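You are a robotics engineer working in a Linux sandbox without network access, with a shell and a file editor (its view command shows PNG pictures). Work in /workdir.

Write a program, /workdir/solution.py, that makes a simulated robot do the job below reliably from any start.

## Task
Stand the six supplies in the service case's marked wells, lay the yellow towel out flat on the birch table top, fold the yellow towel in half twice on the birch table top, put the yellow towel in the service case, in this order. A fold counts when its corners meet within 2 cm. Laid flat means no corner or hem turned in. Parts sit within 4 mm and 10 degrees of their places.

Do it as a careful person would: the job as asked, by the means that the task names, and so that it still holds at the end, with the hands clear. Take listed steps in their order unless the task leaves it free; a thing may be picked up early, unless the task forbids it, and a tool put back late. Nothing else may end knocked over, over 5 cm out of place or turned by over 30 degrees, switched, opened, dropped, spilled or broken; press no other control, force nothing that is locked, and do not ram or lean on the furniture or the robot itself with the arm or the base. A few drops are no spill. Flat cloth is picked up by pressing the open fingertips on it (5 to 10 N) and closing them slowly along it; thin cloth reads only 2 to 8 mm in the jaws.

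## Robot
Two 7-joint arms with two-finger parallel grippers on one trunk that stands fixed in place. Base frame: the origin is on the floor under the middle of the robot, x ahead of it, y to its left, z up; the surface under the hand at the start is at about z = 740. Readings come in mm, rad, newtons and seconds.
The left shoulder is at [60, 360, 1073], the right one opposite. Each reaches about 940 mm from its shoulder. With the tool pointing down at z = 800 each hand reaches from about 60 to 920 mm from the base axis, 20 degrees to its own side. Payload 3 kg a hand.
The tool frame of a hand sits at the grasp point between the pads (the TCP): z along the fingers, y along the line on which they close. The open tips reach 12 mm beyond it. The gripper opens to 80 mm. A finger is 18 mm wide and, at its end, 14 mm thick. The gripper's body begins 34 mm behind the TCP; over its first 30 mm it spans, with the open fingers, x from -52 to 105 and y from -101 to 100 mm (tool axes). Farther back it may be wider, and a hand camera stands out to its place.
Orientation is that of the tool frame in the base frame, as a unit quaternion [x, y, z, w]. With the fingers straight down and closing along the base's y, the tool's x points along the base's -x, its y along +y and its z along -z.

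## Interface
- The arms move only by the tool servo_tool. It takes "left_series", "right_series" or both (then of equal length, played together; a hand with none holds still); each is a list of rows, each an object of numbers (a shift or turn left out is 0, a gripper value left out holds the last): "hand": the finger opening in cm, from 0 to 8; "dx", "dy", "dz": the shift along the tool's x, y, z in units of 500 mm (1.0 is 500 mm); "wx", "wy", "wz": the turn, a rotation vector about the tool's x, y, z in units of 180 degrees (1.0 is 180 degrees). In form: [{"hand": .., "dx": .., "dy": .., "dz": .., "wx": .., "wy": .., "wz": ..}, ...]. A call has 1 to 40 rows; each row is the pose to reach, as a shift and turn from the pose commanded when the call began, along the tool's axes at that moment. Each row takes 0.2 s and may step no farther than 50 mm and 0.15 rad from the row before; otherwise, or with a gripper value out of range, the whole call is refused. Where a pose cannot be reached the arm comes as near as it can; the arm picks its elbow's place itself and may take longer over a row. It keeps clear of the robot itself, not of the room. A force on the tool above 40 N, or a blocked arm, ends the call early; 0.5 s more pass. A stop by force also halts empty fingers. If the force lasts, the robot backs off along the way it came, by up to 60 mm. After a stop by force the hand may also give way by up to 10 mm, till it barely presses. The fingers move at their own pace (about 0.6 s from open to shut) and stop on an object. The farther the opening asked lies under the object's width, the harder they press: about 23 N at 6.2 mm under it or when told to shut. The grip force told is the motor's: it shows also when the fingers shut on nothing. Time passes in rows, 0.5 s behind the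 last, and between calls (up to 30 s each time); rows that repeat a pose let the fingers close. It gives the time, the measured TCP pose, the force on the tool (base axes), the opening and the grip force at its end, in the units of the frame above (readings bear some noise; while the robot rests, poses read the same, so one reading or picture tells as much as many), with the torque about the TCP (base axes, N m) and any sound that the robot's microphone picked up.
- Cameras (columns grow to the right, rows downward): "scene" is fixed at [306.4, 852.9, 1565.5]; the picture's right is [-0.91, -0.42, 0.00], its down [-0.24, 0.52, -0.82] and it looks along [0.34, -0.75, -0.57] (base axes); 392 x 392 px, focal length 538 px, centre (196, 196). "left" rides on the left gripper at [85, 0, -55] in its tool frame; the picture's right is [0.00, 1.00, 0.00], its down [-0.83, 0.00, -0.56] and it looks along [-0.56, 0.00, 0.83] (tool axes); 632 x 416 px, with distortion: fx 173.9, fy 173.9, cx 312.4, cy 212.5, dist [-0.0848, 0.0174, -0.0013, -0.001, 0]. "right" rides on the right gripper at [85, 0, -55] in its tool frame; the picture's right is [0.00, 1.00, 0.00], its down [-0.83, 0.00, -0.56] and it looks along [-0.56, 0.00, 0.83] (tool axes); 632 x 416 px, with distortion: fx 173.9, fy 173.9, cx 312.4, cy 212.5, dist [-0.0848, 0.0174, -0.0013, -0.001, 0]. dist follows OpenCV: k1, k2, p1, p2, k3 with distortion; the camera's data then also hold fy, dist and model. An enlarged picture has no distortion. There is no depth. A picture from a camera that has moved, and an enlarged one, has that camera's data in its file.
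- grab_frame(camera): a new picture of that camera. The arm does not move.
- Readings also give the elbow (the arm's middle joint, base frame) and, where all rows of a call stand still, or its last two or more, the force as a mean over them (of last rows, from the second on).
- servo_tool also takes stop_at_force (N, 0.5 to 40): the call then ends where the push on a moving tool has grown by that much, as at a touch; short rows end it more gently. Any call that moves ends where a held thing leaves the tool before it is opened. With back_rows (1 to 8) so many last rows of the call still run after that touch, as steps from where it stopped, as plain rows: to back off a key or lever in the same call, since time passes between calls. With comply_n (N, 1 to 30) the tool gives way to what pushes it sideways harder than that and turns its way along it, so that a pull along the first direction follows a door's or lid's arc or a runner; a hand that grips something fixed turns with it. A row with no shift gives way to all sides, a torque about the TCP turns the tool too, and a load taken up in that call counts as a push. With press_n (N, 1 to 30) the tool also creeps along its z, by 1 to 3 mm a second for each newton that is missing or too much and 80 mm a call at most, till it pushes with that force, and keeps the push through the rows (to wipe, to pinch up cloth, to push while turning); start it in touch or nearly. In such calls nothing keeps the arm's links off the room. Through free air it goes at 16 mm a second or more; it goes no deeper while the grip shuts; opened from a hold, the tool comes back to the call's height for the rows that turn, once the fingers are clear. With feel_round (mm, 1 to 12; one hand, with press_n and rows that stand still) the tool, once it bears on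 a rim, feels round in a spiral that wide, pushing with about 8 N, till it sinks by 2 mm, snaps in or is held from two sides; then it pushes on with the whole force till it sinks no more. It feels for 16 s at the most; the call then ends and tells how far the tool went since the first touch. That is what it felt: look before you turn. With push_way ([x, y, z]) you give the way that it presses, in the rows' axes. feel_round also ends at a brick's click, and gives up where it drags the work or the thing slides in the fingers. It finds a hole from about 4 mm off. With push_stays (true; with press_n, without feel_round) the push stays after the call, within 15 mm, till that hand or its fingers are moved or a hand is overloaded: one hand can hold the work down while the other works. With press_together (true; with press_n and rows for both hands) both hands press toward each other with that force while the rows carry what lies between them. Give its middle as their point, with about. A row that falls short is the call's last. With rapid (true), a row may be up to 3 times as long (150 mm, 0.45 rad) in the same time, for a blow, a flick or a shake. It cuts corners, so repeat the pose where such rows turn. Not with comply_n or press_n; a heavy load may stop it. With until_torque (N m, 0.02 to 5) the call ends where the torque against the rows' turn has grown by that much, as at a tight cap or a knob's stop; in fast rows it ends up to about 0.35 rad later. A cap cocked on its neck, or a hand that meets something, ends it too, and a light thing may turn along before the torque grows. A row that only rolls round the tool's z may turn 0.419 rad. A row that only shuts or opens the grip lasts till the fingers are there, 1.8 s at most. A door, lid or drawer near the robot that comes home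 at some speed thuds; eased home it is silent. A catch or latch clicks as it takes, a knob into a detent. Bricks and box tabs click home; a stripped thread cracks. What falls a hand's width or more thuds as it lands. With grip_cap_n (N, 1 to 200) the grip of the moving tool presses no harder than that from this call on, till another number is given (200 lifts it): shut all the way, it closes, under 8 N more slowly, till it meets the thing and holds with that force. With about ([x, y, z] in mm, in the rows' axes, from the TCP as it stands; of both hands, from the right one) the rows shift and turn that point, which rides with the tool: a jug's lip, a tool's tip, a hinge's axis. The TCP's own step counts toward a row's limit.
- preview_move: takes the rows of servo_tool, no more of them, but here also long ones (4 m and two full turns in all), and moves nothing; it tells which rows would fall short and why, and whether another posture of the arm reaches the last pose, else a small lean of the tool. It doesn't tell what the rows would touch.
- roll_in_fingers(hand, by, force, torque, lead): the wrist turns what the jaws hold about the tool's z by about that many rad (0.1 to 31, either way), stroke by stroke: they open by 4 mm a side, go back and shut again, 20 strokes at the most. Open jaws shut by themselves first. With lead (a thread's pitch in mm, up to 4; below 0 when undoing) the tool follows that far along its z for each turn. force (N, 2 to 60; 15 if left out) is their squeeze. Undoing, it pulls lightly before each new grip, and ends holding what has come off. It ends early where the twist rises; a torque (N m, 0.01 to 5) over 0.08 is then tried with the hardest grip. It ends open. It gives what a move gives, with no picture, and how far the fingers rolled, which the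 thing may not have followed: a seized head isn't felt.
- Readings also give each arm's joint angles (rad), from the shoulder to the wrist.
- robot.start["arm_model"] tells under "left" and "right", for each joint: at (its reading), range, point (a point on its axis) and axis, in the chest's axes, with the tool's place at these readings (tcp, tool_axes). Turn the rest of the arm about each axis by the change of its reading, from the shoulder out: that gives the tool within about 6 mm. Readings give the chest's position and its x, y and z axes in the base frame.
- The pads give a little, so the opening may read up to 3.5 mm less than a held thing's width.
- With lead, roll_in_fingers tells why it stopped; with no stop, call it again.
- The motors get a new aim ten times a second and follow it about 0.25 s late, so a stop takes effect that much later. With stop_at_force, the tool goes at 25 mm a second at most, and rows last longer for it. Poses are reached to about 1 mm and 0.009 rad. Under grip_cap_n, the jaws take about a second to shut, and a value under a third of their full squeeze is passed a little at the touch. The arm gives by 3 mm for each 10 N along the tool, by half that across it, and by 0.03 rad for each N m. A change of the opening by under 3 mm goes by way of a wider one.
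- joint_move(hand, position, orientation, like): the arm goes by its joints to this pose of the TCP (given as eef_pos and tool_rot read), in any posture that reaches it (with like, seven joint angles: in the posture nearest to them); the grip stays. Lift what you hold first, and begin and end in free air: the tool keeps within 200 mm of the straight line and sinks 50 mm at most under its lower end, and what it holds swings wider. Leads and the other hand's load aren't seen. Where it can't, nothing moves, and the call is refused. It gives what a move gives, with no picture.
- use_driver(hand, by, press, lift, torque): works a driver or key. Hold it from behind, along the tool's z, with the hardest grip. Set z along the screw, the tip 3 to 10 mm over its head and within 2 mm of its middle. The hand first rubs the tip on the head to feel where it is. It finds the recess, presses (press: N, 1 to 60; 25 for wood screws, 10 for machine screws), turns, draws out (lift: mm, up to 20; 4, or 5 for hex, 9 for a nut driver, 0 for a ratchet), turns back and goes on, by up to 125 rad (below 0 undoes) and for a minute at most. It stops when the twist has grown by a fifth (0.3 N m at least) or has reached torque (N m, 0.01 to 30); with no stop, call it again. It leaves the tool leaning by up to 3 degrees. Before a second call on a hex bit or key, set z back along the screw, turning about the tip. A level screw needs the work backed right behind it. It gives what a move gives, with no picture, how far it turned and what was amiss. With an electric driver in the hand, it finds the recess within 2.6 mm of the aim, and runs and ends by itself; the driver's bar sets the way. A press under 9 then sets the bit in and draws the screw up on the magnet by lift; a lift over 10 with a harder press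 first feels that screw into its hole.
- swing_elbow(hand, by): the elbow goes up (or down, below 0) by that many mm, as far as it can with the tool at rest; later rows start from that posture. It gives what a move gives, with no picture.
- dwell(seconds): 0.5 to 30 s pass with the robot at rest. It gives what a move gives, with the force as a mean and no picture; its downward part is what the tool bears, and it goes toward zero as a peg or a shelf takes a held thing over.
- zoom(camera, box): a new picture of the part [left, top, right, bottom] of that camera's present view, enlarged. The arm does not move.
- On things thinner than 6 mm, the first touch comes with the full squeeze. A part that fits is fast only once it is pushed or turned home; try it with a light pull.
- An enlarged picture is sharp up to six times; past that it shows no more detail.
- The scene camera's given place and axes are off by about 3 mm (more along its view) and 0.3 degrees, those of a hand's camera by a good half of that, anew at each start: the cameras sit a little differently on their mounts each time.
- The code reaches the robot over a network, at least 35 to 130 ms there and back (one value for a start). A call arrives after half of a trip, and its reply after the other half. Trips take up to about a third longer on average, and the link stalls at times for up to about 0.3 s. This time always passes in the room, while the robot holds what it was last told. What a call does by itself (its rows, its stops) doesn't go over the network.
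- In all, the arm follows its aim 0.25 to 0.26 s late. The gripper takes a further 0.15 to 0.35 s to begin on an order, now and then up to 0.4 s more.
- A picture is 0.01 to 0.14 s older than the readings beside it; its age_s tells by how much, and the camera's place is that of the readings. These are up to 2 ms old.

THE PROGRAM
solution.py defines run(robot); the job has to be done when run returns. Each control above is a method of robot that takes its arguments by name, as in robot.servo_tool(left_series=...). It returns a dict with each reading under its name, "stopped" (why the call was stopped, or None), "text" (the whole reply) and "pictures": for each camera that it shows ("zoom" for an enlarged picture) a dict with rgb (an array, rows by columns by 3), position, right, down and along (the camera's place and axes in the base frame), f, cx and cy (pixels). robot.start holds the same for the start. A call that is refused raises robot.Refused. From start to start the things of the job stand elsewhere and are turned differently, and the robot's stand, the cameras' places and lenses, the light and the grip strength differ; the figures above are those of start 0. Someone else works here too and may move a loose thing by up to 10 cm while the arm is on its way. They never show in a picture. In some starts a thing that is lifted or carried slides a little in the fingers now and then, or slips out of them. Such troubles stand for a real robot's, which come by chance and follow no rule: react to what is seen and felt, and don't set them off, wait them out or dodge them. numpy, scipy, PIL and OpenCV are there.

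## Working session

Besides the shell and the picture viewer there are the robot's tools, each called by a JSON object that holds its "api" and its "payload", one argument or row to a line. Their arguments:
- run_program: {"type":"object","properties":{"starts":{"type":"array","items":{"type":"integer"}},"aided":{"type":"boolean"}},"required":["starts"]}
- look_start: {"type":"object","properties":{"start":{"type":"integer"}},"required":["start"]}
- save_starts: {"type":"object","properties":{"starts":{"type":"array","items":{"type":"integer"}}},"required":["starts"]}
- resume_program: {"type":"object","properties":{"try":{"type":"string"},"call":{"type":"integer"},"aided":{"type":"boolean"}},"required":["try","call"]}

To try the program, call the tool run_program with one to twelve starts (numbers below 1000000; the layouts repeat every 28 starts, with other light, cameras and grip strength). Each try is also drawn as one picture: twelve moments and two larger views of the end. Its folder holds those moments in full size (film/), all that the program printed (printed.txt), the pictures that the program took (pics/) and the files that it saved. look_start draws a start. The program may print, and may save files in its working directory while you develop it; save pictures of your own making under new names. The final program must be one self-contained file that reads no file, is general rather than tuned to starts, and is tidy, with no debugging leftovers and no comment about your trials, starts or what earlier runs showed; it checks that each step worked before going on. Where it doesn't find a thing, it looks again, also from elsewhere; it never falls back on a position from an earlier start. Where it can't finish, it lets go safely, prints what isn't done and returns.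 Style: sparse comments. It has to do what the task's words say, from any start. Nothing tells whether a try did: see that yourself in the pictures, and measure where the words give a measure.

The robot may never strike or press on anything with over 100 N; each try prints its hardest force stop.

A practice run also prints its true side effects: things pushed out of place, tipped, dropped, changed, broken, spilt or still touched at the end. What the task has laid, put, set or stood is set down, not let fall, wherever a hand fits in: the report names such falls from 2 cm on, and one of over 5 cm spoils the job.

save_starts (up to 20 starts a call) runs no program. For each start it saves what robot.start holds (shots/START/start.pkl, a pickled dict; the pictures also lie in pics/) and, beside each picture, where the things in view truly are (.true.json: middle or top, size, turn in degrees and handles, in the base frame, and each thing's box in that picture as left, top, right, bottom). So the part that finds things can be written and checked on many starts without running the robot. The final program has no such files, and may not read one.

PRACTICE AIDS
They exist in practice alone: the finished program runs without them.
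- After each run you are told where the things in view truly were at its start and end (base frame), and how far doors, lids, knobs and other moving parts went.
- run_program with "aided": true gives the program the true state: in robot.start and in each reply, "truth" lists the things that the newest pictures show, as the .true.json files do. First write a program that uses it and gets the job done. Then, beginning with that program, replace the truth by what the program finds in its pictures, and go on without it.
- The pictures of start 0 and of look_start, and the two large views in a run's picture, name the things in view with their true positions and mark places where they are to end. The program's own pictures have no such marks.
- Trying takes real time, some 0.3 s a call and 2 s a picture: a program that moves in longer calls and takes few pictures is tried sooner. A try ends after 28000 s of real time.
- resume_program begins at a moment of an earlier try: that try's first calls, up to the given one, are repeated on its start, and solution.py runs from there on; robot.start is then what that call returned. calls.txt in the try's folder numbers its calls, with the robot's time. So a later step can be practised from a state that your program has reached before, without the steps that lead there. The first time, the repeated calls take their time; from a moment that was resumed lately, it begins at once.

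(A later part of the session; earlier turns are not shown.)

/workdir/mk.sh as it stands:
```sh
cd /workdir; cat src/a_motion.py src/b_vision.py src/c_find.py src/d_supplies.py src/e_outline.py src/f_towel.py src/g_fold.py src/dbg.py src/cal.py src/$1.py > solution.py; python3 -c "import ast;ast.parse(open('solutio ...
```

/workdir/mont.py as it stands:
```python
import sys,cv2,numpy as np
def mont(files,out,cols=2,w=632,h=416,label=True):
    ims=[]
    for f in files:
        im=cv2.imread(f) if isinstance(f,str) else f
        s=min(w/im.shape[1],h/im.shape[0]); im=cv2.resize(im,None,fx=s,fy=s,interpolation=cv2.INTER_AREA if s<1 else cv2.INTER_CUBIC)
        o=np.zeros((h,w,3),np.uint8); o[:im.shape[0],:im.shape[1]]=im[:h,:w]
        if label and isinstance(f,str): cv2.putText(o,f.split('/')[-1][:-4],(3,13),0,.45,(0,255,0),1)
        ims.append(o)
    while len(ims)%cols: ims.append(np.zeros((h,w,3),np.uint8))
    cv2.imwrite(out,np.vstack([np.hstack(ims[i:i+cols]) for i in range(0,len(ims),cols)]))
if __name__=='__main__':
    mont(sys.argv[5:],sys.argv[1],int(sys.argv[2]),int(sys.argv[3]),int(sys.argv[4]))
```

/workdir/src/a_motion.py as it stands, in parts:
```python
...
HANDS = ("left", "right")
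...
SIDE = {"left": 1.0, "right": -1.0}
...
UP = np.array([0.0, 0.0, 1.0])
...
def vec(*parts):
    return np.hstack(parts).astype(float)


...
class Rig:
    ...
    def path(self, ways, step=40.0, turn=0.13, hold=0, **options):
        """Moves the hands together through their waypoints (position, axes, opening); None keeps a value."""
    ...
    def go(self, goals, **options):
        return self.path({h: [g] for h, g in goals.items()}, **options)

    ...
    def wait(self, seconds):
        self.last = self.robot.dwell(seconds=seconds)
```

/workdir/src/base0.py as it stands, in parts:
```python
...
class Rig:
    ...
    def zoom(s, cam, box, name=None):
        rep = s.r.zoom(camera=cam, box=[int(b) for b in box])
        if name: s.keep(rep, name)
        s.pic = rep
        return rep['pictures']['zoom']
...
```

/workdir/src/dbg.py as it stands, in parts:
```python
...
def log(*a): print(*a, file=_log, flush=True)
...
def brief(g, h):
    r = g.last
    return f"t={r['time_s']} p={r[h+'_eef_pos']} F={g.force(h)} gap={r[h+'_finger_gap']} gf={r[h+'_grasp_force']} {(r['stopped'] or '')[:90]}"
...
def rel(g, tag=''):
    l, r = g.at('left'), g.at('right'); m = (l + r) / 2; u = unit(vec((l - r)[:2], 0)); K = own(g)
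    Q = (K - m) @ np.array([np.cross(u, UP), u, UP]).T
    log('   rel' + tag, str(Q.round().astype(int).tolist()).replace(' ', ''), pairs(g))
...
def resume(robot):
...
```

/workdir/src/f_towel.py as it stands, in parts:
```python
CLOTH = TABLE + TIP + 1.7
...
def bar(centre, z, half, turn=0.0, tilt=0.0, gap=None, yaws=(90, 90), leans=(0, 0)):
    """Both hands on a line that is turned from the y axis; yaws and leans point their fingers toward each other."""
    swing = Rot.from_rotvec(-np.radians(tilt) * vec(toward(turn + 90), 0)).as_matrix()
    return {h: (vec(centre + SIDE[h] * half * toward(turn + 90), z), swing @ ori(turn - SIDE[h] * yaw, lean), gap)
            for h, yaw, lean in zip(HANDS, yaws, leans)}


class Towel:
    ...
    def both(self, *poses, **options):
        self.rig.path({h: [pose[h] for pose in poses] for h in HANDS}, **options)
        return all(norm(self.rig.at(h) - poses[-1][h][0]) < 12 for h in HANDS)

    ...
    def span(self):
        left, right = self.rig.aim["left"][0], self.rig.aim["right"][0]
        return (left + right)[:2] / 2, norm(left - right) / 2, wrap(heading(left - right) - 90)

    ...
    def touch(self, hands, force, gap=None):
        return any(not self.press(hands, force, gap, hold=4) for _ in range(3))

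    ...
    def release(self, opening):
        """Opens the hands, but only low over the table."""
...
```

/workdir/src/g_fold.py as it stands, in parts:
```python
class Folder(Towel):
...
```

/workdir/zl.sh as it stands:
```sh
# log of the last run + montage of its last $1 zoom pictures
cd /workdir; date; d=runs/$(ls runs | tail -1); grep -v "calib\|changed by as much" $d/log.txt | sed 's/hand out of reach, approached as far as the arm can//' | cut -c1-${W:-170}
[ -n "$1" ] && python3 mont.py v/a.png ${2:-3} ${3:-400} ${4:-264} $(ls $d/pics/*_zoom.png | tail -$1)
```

View /workdir/v/a.png

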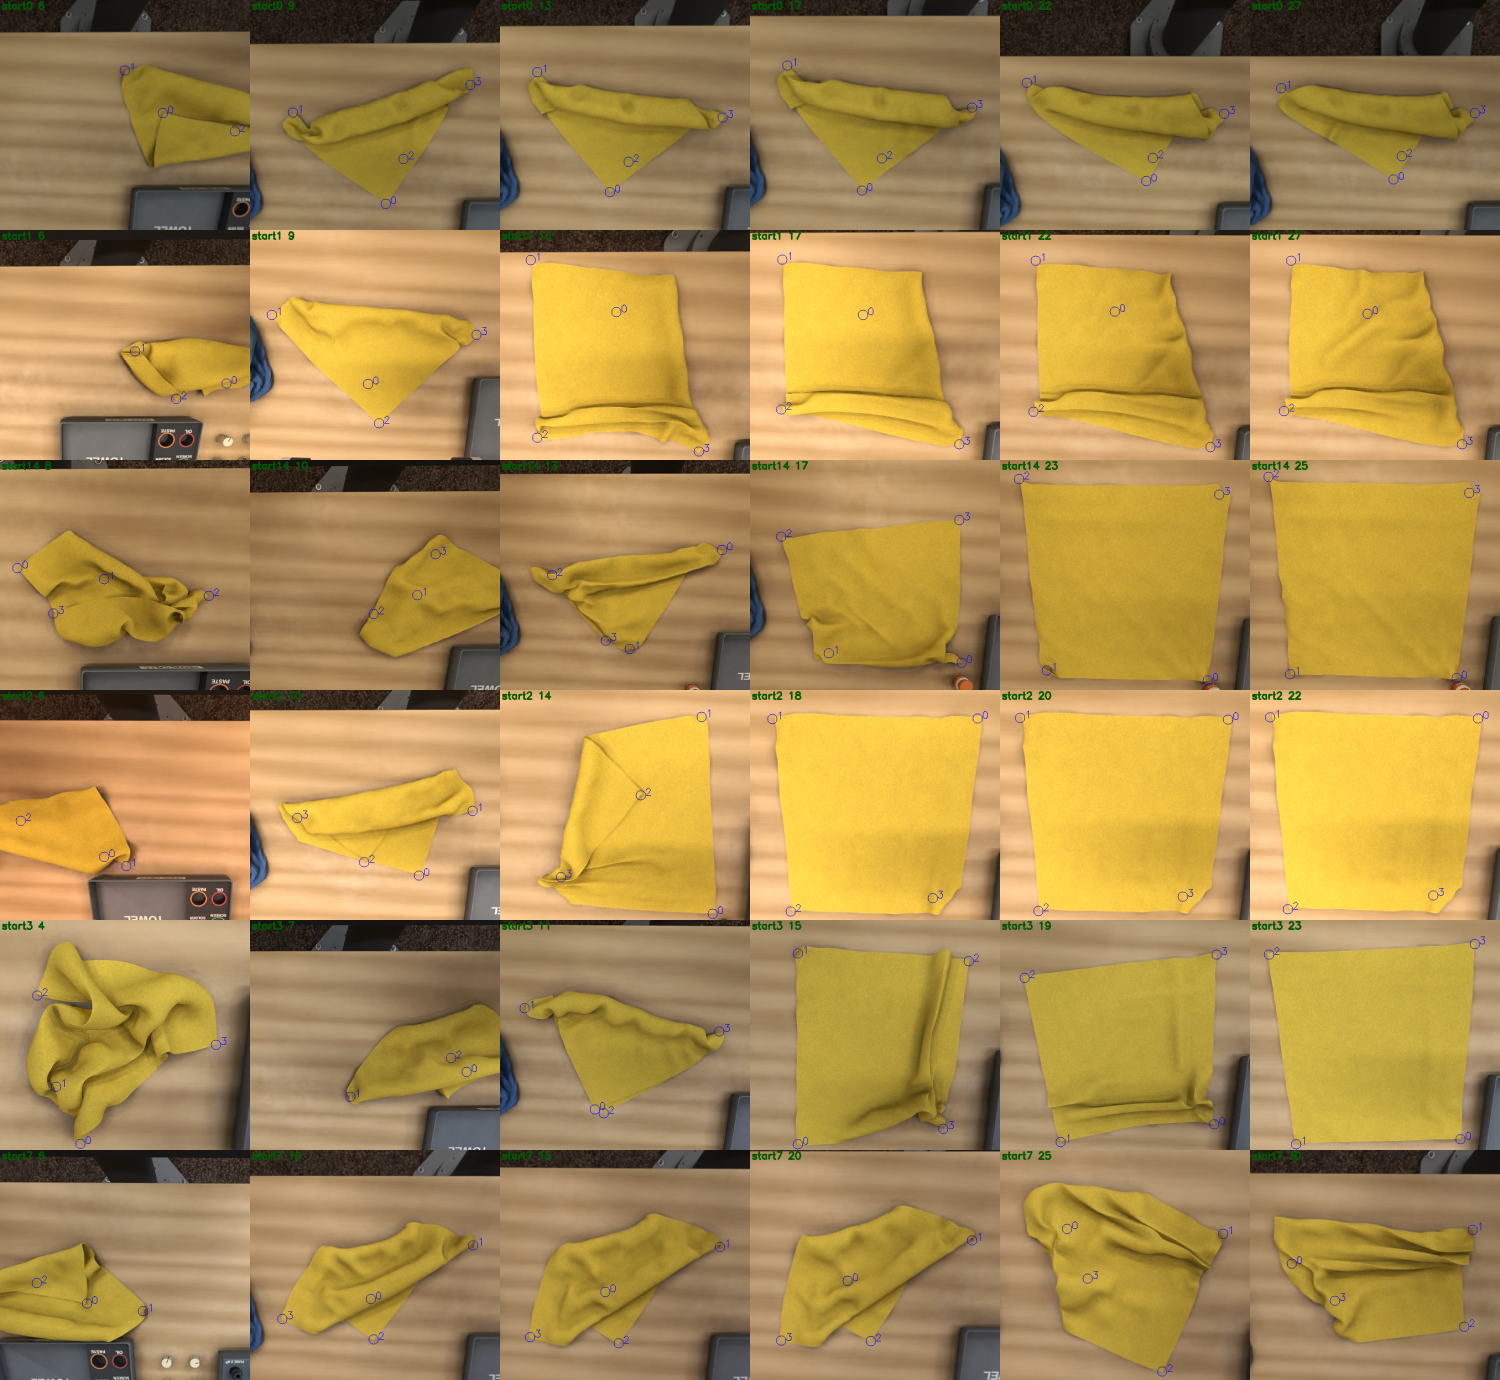

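View /workdir/shots/1/pics/000_scene.png

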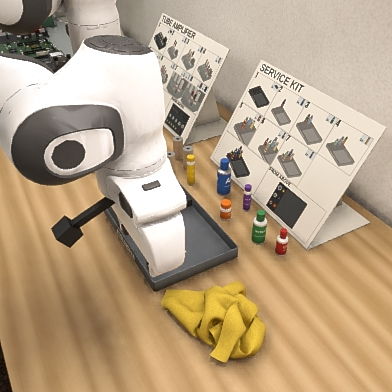

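```bash
cd /workdir && sed -n 56,72p runs/074_start1/calls.txt | cut -c1-220; for s in 2 3 14; do echo == $s; grep -v "calib\|changed by as much\|seen\|worth" runs/074_start$s/log.txt | cut -c1-130 | sed 's/hand out of reach, approached as far as the arm can//'; done; ls runs/074_start1 runs/074_start1/film
```

```text
56 136.6 s servo_tool
57 145.3 s servo_tool
58 153.9 s servo_tool
59 162.2 s servo_tool
60 166.3 s servo_tool
61 172.9 s servo_tool
62 175.3 s servo_tool
63 177.0 s servo_tool
64 181.2 s servo_tool
65 183.7 s servo_tool
66 185.4 s servo_tool
67 186.6 s servo_tool
68 193.0 s servo_tool
69 197.4 s servo_tool
70 201.3 s joint_move
71 201.6 s zoom
72 201.7 s zoom
== 2
view[7] t=10.2 area=0.284 own=[[688,-130,744],[641,-169,741],[538,-218,741],[514,-4,741]] open=0.29 top=802.0 
 pinch right 3.5 [-21.  19.   0.] [494. -52. 756.] 2.8
view[17] t=39.4 area=0.387 own=[[477,21,741],[493,71,759],[404,-135,743],[372,-268,741]] open=0.37 top=786.0 
 pinch left 3.5 [-72.  -0.   0.] [460.  43. 754.] 2.8
 taut 310 2.8 2.9 dict_values([22, 22])
view[41] t=111.6 area=0.436 own=[[539,-107,741],[406,-11,750],[508,-225,749],[419,-359,741]] open=0.45 top=773.0 
 hem 1 -16 262 [(0.5, -16), (0.4, 10)]
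 pinch right 3.5 [74. -0.  0.] [ 427. -352.  755.] 2.9
 pinch left 3.5 [-106.   -0.    0.] [ 499. -120.  754.] 2.7
 taut 256 2.7 2.8 dict_values([None, None])
view[68] t=182.5 area=0.711 own=[[687,-60,741],[374,-102,741],[485,-193,748],[619,-332,741]] open=0.71 top=773.0 
 hem -1 -83 312 [(0.7, -10), (1.2, -83)]
 pinch right 3.5 [ 7. -0.  0.] [ 394. -138.  754.] 2.4
 pinch left 3.5 [-173.   -0.    0.] [ 670. -104.  754.] 2.4
 taut 290 2.4 2.1 dict_values([None, None])
view[96] t=262.5 area=0.984 own=[[319,-55,741],[320,-368,741],[631,-370,741],[605,-108,741]] open=0.98 top=754.0 
  smooth right 0 80 c3:32 -1.0 [-1.24 -1.65  5.14] [-0.18, 0.22, 0.01]
view[105] t=280.6 area=0.981 own=[[323,-53,741],[320,-368,741],[631,-370,741],[605,-105,741]] open=0.98 top=752.0 
  smooth right 0 80 c3:23 -1.1 [-0.62 -1.48  4.89] [-0.23, 0.15, 0.02]
  smooth right 0 80 c3:44 -1.4 [-1.62 -0.86  5.62] [-0.08, 0.28, 0.02]
view[120] t=310.0 area=0.982 own=[[325,-51,741],[323,-365,741],[633,-367,741],[606,-101,741]] open=0.98 top=752.0 
== 3
view[7] t=9.9 area=0.298 own=[[707,-152,744],[634,-182,741],[528,-202,742],[582,13,741]] open=0.31 top=810.0 
 pinch left 3.5 [-120.   -0.    0.] [566. -20. 754.] 0.0
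 pinch left 7 [-120.   -0.    0.] [568. -16. 754.] 2.4
view[25] t=51.8 area=0.420 own=[[445,116,741],[494,-123,757],[418,80,741],[412,261,774]] open=0.41 top=782.0 
 pinch right 3.5 [91. -0.  0.] [482. -92. 754.] 2.6
 taut 309 2.6 2.6 dict_values([0, 0])
view[49] t=108.5 area=0.431 own=[[557,-232,741],[369,-344,767],[566,-213,741],[402,9,741]] open=0.43 top=781.0 
 hem 1 33 274 [(0.2, -54), (0.7, 33)]
 pinch left 3.5 [-77.  -0.   0.] [415. -26. 755.] 3.5
 pinch right 3.5 [123.  -0.   0.] [ 520. -210.  755.] 2.4
 taut 236 3.5 2.4 dict_values([0, None])
view[77] t=190.0 area=0.760 own=[[686,-295,741],[383,-267,753],[390,-10,743],[654,-31,749]] open=0.76 top=792.0 
 hem 1 -94 307 [(1.1, -94), (0.1, 7), (0.5, -94), (-0.5, -3)]
 pinch right 3.5 [-4. -0.  0.] [ 393. -229.  754.] 2.4
 pinch left 3.5 [136. -30.   0.] [ 653. -262.  757.] 2.5
 taut 271 2.4 2.4 dict_values([0, None])
view[104] t=290.1 area=0.876 own=[[645,11,752],[683,-286,749],[396,-327,743],[364,-13,747]] open=0.88 top=763.0 
 hem -1 6 315 [(0.8, -82), (0.6, 7), (0.8, -85), (1.5, 6)]
 pinch right 3.5 [96. -0.  0.] [ 432. -309.  754.] 2.4
 pinch left 3.5 [-84.  -0.   0.] [403. -27. 754.] 3.0
 taut 292 3.0 2.4 dict_values([None, None])
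view[130] t=378.5 area=0.999 own=[[641,13,743],[650,-294,750],[338,-315,742],[324,1,745]] open=1.0 top=750.0 
== 14
view[7] t=11.6 area=0.210 own=[[715,-77,750],[656,-123,741],[540,-120,743],[599,40,741]] open=0.2 top=814.0 
 pinch left 3.5 [28. -0.  0.] [ 576. -102.  759.] 5.3
view[20] t=46.4 area=0.281 own=[[368,0,741],[385,132,741],[382,276,742],[438,52,746]] open=0.26 top=801.0 
view[28] t=61.6 area=0.286 own=[[368,0,741],[385,132,741],[410,296,741],[436,53,746]] open=0.28 top=799.0 
 pinch left 3.5 [61. -0.  0.] [361.  38. 754.] 3.1
view[41] t=95.6 area=0.459 own=[[414,265,759],[417,10,745],[454,-74,742],[341,37,741]] open=0.45 top=776.0 
 pinch right 3.5 [99. -0.  0.] [488. -65. 756.] 5.9
 taut 310 3.0 4.0 dict_values([-22, 0])
view[61] t=166.2 area=0.383 own=[[363,87,743],[555,-93,761],[408,-250,743],[540,-145,743]] open=0.4 top=782.0 
 hem 1 44 265 [(0.3, -41), (0.5, 44), (0.4, 8)]
 pinch left 3.5 [-85.  -0.   0.] [369.  49. 754.] 3.2
 pinch right 3.5 [134.  -0.   0.] [ 526. -125.  756.] 3.7
 taut 264 3.1 3.6 dict_values([0, None])
view[89] t=240.5 area=0.735 own=[[615,55,742],[596,-215,741],[393,-281,750],[364,27,741]] open=0.74 top=776.0 
 hem -1 5 309 [(-0.1, -80), (0.5, -2), (0.3, -84), (1.5, 5)]
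 pinch right 3.5 [95. -0.  0.] [ 432. -262.  755.] 0.0
 pinch right 7 [95. -0.  0.] [ 432. -264.  754.] 2.9
 pinch left 3.5 [-85.  -0.   0.] [406.  15. 754.] 0.0
 pinch left 7 [-85.  -0.   0.] [403.  14. 754.] 3.3
 taut 294 3.2 2.9 dict_values([None, None])
view[125] t=329.0 area=0.985 own=[[636,46,744],[611,-242,761],[318,-263,748],[335,38,741]] open=0.97 top=761.0 
  smooth right 0 80 c1:10 -1.3 [-1.34  1.19  5.02] [0.22, 0.19, 0.01]
  smooth right 0 80 c3:14 -1.2 [ 0.33 -1.33  4.33] [-0.21, -0.19, 0.04]
view[140] t=363.1 area=0.981 own=[[636,46,744],[625,-254,756],[318,-262,748],[336,39,741]] open=0.97 top=756.0 
runs/074_start1:
calls.txt
film
film.png
log.txt
notes.pkl
pics
printed.txt
solution.py

runs/074_start1/film:
00_0s.png
01_21s.png
02_47s.png
03_69s.png
04_88s.png
05_108s.png
06_145s.png
07_173s.png
08_208s.png
09_244s.png
10_317s.png
11_360s.png
```

```bash
cd /workdir && cat cal.py; cat > src/e19.py <<'EOF'
def run(robot):
    robot, g, e, case = resume(robot)
    T = Folder(g, e, case); rig = g
    def z():
        for h in HANDS: robot.zoom(camera=h, box=[212, 195, 412, 330])
        log(brief(g, 'left'), brief(g, 'right')); rel(g)
    centre, half, turn = T.span(); way = 1; end = centre[0] + 30
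    def pose(x, z, tilt): return bar(vec(x, centre[1]), z, half, 0, tilt)
    z()
    T.both(pose(end - 38 * way, CLOTH + 22, -7 * way), pose(end - 58 * way, CLOTH + 4, -7 * way), step=6)
    T.touch(HANDS, 3); z()
    rig.path({h: [(rig.aim[h][0] + 0.06 * gap * UP, None, gap) for gap in range(10, 59, 8)] for h in HANDS}, hold=2); z()
    spots = {h: rig.aim[h][0] + [58 * way, SIDE[h] * 5, 0] for h in HANDS}
    rig.go({h: (vec(p[:2], rig.aim[h][0][2]), None, None) for h, p in spots.items()}, step=6, press_n=3); z()
EOF
python3 cal.py 2>/dev/null; cat src/cal.py | cut -c1-300; sh mk.sh e19
```

```text
import glob,re,pickle
T={}
for f in sorted(glob.glob('runs/*/log.txt')):
    L=[l for l in open(f) if l.startswith('calib')]
    n=f.split('start')[1].split('/')[0]
    if len(L)>=2 and int(f[5:8])>40 and glob.glob(f'shots/{n}/start.pkl'): T[n]=[[float(x) for x in re.findall(r'-?\d+\.\d*',l)] for l in L[:2]]
out={}
for n,v in T.items():
    p=pickle.load(open(f'shots/{n}/start.pkl','rb'))['pictures']['left']; out[round(float(p['f']),1),round(float(p['cx']),1)]=v
print('CAL =',out)
CAL = {(173.9, 312.4): [[-1.76, -0.36, 1.42, 0.09, 0.03], [-1.29, -1.18, -1.54, 0.0, -0.02]]}
CAL = {(173.9, 312.4): [[0.43, 1.54, 0.32, -0.02, -0.04], [-1.45, 0.34, 1.69, 0.07, 0.0]]}
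```

{"api": "resume_program", "payload": {
  "try": "074_start1",
  "call": 61,
  "aided": true
}}

```text
start 1: the program ran to its end; ended at 199 s after 16 calls; force stops 0; side effects: call towel is still touched; picture: runs/076_start1/film.png
truly, at the start (base frame, mm): air duster can middle [819.0, 12.0, 789.0], turned -53.0 degrees; screen cleaner bottle middle [790.0, -180.0, 781.0], turned 74.0 degrees; foam swab tube middle [765.0, 86.0, 782.0], turned -42.0 degrees; thermal paste jar middle [769.0, -75.0, 763.0], turned 136.0 degrees; fan oil bottle middle [810.0, -236.0, 773.0], turned -70.0 degrees; solder coil tube middle [829.0, -76.0, 776.0], turned -100.0 degrees; yellow towel middle [598.0, -334.0, 763.0], its own corners [[678.0, -277.0, 741.0], [652.0, -369.0, 741.0], [542.0, -382.0, 756.0], [547.0, -207.0, 741.0]], 22% lying open; birch table top top [661.0, -135.0, 740.0], turned 90.0 degrees; service case top [621.0, -103.0, 747.0], turned 90.0 degrees; service case middle [621.0, -60.0, 756.0], turned -90.0 degrees; amplifier knob middle [571.0, 155.0, 749.0], turned -65.0 degrees; amplifier knob middle [627.0, 155.0, 749.0], turned -110.0 degrees; fuse cap middle [683.0, 155.0, 753.0], turned -90.0 degrees; amplifier knob middle [571.0, 215.0, 749.0], turned -130.0 degrees; tube shield middle [739.0, 155.0, 771.0], turned -90.0 degrees; amplifier knob middle [627.0, 215.0, 749.0], turned -30.0 degrees
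truly, at the end (base frame, mm): air duster can middle [819.0, 12.0, 789.0], turned -53.0 degrees; screen cleaner bottle middle [790.0, -180.0, 781.0], turned 74.0 degrees; foam swab tube middle [765.0, 86.0, 782.0], turned -42.0 degrees; thermal paste jar middle [769.0, -75.0, 763.0], turned 136.0 degrees; fan oil bottle middle [810.0, -236.0, 773.0], turned -70.0 degrees; solder coil tube middle [829.0, -76.0, 776.0], turned -100.0 degrees; yellow towel middle [421.0, -402.0, 744.0], its own corners [[322.0, -406.0, 741.0], [254.0, -532.0, 741.0], [567.0, -559.0, 740.0], [542.0, -245.0, 743.0]], 77% lying open; blue t-shirt middle [506.0, -754.0, 781.0], its own corners (two of the hem, then the upper outer ends) [[370.0, -710.0, 742.0], [506.0, -736.0, 741.0], [420.0, -830.0, 743.0], [436.0, -675.0, 741.0]], the middle of its top edge [645.0, -762.0, 749.0], 13% lying open; service case middle [621.0, -60.0, 756.0], turned -90.0 degrees
```

```bash
cd /workdir && W=260 sh zl.sh 8 2 560 300
```

```text
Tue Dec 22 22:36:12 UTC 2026
t=174.3 p=[489.9, -276.1, 794.3] F=[ 0.11 -0.61 -0.18] gap=3.4 gf=9.7  t=174.3 p=[491.2, -533.8, 793.3] F=[-0.15  0.9   0.11] gap=2.6 gf=11.7 
   rel [[-168,0,-53],[-247,-119,-53],[13,-148,-21],[13,157,-26]] pairs=[143,305,263,241,235,380]
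t=178.5 p=[463.0, -275.9, 758.0] F=[ 0.67 -0.85  2.9 ] gap=3.4 gf=10.4  t=178.5 p=[463.3, -533.3, 756.1] F=[-0.03  1.19  1.45] gap=2.6 gf=11.4 
   rel [[-141,-1,-16],[-218,-120,-16],[12,-149,-16],[21,152,-16]] pairs=[142,301,232,223,213,362]
t=195.9 p=[463.3, -274.9, 760.7] F=[0.11 0.09 0.38] gap=58.5 gf=0.0  t=195.9 p=[463.5, -533.8, 759.4] F=[-0.35 -0.02 -0.02] gap=57.8 gf=0.1 
   rel [[-141,-2,-19],[-218,-120,-19],[45,-150,-19],[27,162,-18]] pairs=[142,313,266,235,238,374]
t=198.9 p=[519.8, -270.7, 757.0] F=[-4.2 -1.9  4.3] gap=57.7 gf=0.0  t=198.9 p=[521.1, -538.7, 758.7] F=[-2.1  0.7  5.7] gap=57.4 gf=0.0 
   rel [[-198,0,-17],[-267,-126,-17],[46,-155,-18],[22,160,-15]] pairs=[143,315,314,273,289,407]
```

View /workdir/v/a.png

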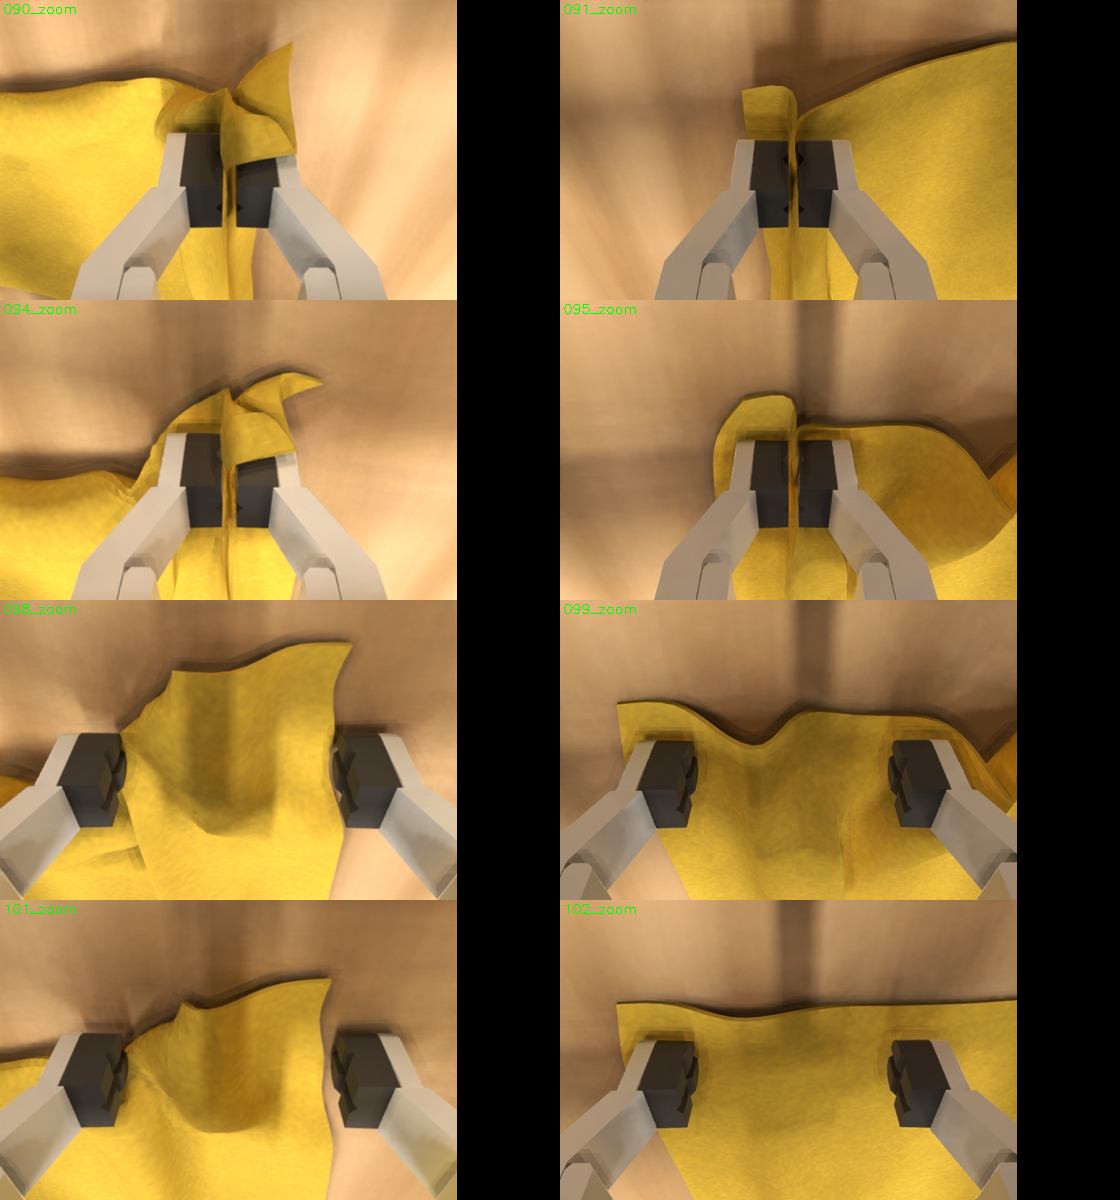

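```bash
cd /workdir && tail -16 runs/076_start1/calls.txt | tr '\n' ';'; cat > src/e19.py <<'EOF'
def run(robot):
    robot, g, e, case = resume(robot)
    T = Folder(g, e, case); rig = g
    def z():
        for h in HANDS: robot.zoom(camera=h, box=[192, 185, 432, 340])
        log(brief(g, 'left'), brief(g, 'right')); rel(g)
    z()
    T.release(62); z()
    g.wait(5); z()
EOF
sh mk.sh e19
```

```text
62 173.0 s grab_frame;63 173.1 s grab_frame;64 173.2 s grab_frame;65 174.3 s dwell;66 174.4 s zoom;67 174.5 s zoom;68 176.9 s servo_tool;69 178.5 s servo_tool;70 178.6 s zoom;71 178.7 s zoom;72 195.9 s servo_tool;73 196.0 s zoom;74 196.2 s zoom;75 198.9 s servo_tool;76 199.0 s zoom;77 199.1 s zoom;
```

{"api": "resume_program", "payload": {
  "try": "074_start1",
  "call": 65,
  "aided": true
}}

```text
start 1: the program ran to its end; ended at 194 s after 13 calls; force stops 0; side effects: none; picture: runs/077_start1/film.png
truly, at the start (base frame, mm): air duster can middle [819.0, 12.0, 789.0], turned -53.0 degrees; screen cleaner bottle middle [790.0, -180.0, 781.0], turned 74.0 degrees; foam swab tube middle [765.0, 86.0, 782.0], turned -42.0 degrees; thermal paste jar middle [769.0, -75.0, 763.0], turned 136.0 degrees; fan oil bottle middle [810.0, -236.0, 773.0], turned -70.0 degrees; solder coil tube middle [829.0, -76.0, 776.0], turned -100.0 degrees; yellow towel middle [598.0, -334.0, 763.0], its own corners [[678.0, -277.0, 741.0], [652.0, -369.0, 741.0], [542.0, -382.0, 756.0], [547.0, -207.0, 741.0]], 22% lying open; birch table top top [661.0, -135.0, 740.0], turned 90.0 degrees; service case top [621.0, -103.0, 747.0], turned 90.0 degrees; service case middle [621.0, -60.0, 756.0], turned -90.0 degrees; amplifier knob middle [571.0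, 155.0, 749.0], turned -65.0 degrees; amplifier knob middle [627.0, 155.0, 749.0], turned -110.0 degrees; fuse cap middle [683.0, 155.0, 753.0], turned -90.0 degrees; amplifier knob middle [571.0, 215.0, 749.0], turned -130.0 degrees; tube shield middle [739.0, 155.0, 771.0], turned -90.0 degrees; amplifier knob middle [627.0, 215.0, 749.0], turned -30.0 degrees
truly, at the end (base frame, mm): air duster can middle [819.0, 12.0, 789.0], turned -53.0 degrees; screen cleaner bottle middle [790.0, -180.0, 781.0], turned 74.0 degrees; thermal paste jar middle [769.0, -75.0, 763.0], turned 136.0 degrees; fan oil bottle middle [810.0, -236.0, 773.0], turned -70.0 degrees; solder coil tube middle [829.0, -76.0, 776.0], turned -100.0 degrees; yellow towel middle [409.0, -397.0, 746.0], its own corners [[322.0, -406.0, 741.0], [253.0, -530.0, 741.0], [519.0, -543.0, 741.0], [543.0, -264.0, 742.0]], 62% lying open; blue t-shirt middle [506.0, -754.0, 781.0], its own corners (two of the hem, then the upper outer ends) [[370.0, -710.0, 742.0], [506.0, -736.0, 741.0], [420.0, -830.0, 743.0], [436.0, -675.0, 741.0]], the middle of its top edge [645.0, -762.0, 749.0], 13% lying open; service case middle [621.0, -60.0, 756.0], turned -90.0 degrees
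```

```bash
cd /workdir && W=260 sh zl.sh 6 2 400 260
```

```text
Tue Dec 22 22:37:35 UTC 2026
t=185.1 p=[519.7, -270.4, 757.2] F=[-4.08 -0.84  4.62] gap=57.7 gf=0.1  t=185.1 p=[521.1, -538.9, 757.1] F=[-3.38 -0.1   4.98] gap=57.1 gf=0.1 
   rel [[-198,0,-16],[-268,-124,-16],[-1,-138,-16],[23,141,-16]] pairs=[142,280,267,263,241,394]
t=188.3 p=[519.4, -268.5, 804.2] F=[-1.   0.3  0.4] gap=61.5 gf=0.1  t=188.3 p=[523.0, -539.7, 805.4] F=[ 0.1 -0.8  0.4] gap=61.9 gf=0.1 
   rel [[-199,1,-64],[-270,-122,-64],[-4,-139,-64],[24,140,-63]] pairs=[142,280,266,263,240,394]
t=194.1 p=[519.5, -268.8, 804.5] F=[ 0.07 -0.05  0.05] gap=61.5 gf=0.1  t=194.1 p=[523.2, -539.6, 805.7] F=[0.   0.02 0.04] gap=61.9 gf=0.0 
   rel [[-199,1,-64],[-270,-122,-64],[-4,-139,-64],[24,140,-63]] pairs=[142,280,266,263,240,394]
```

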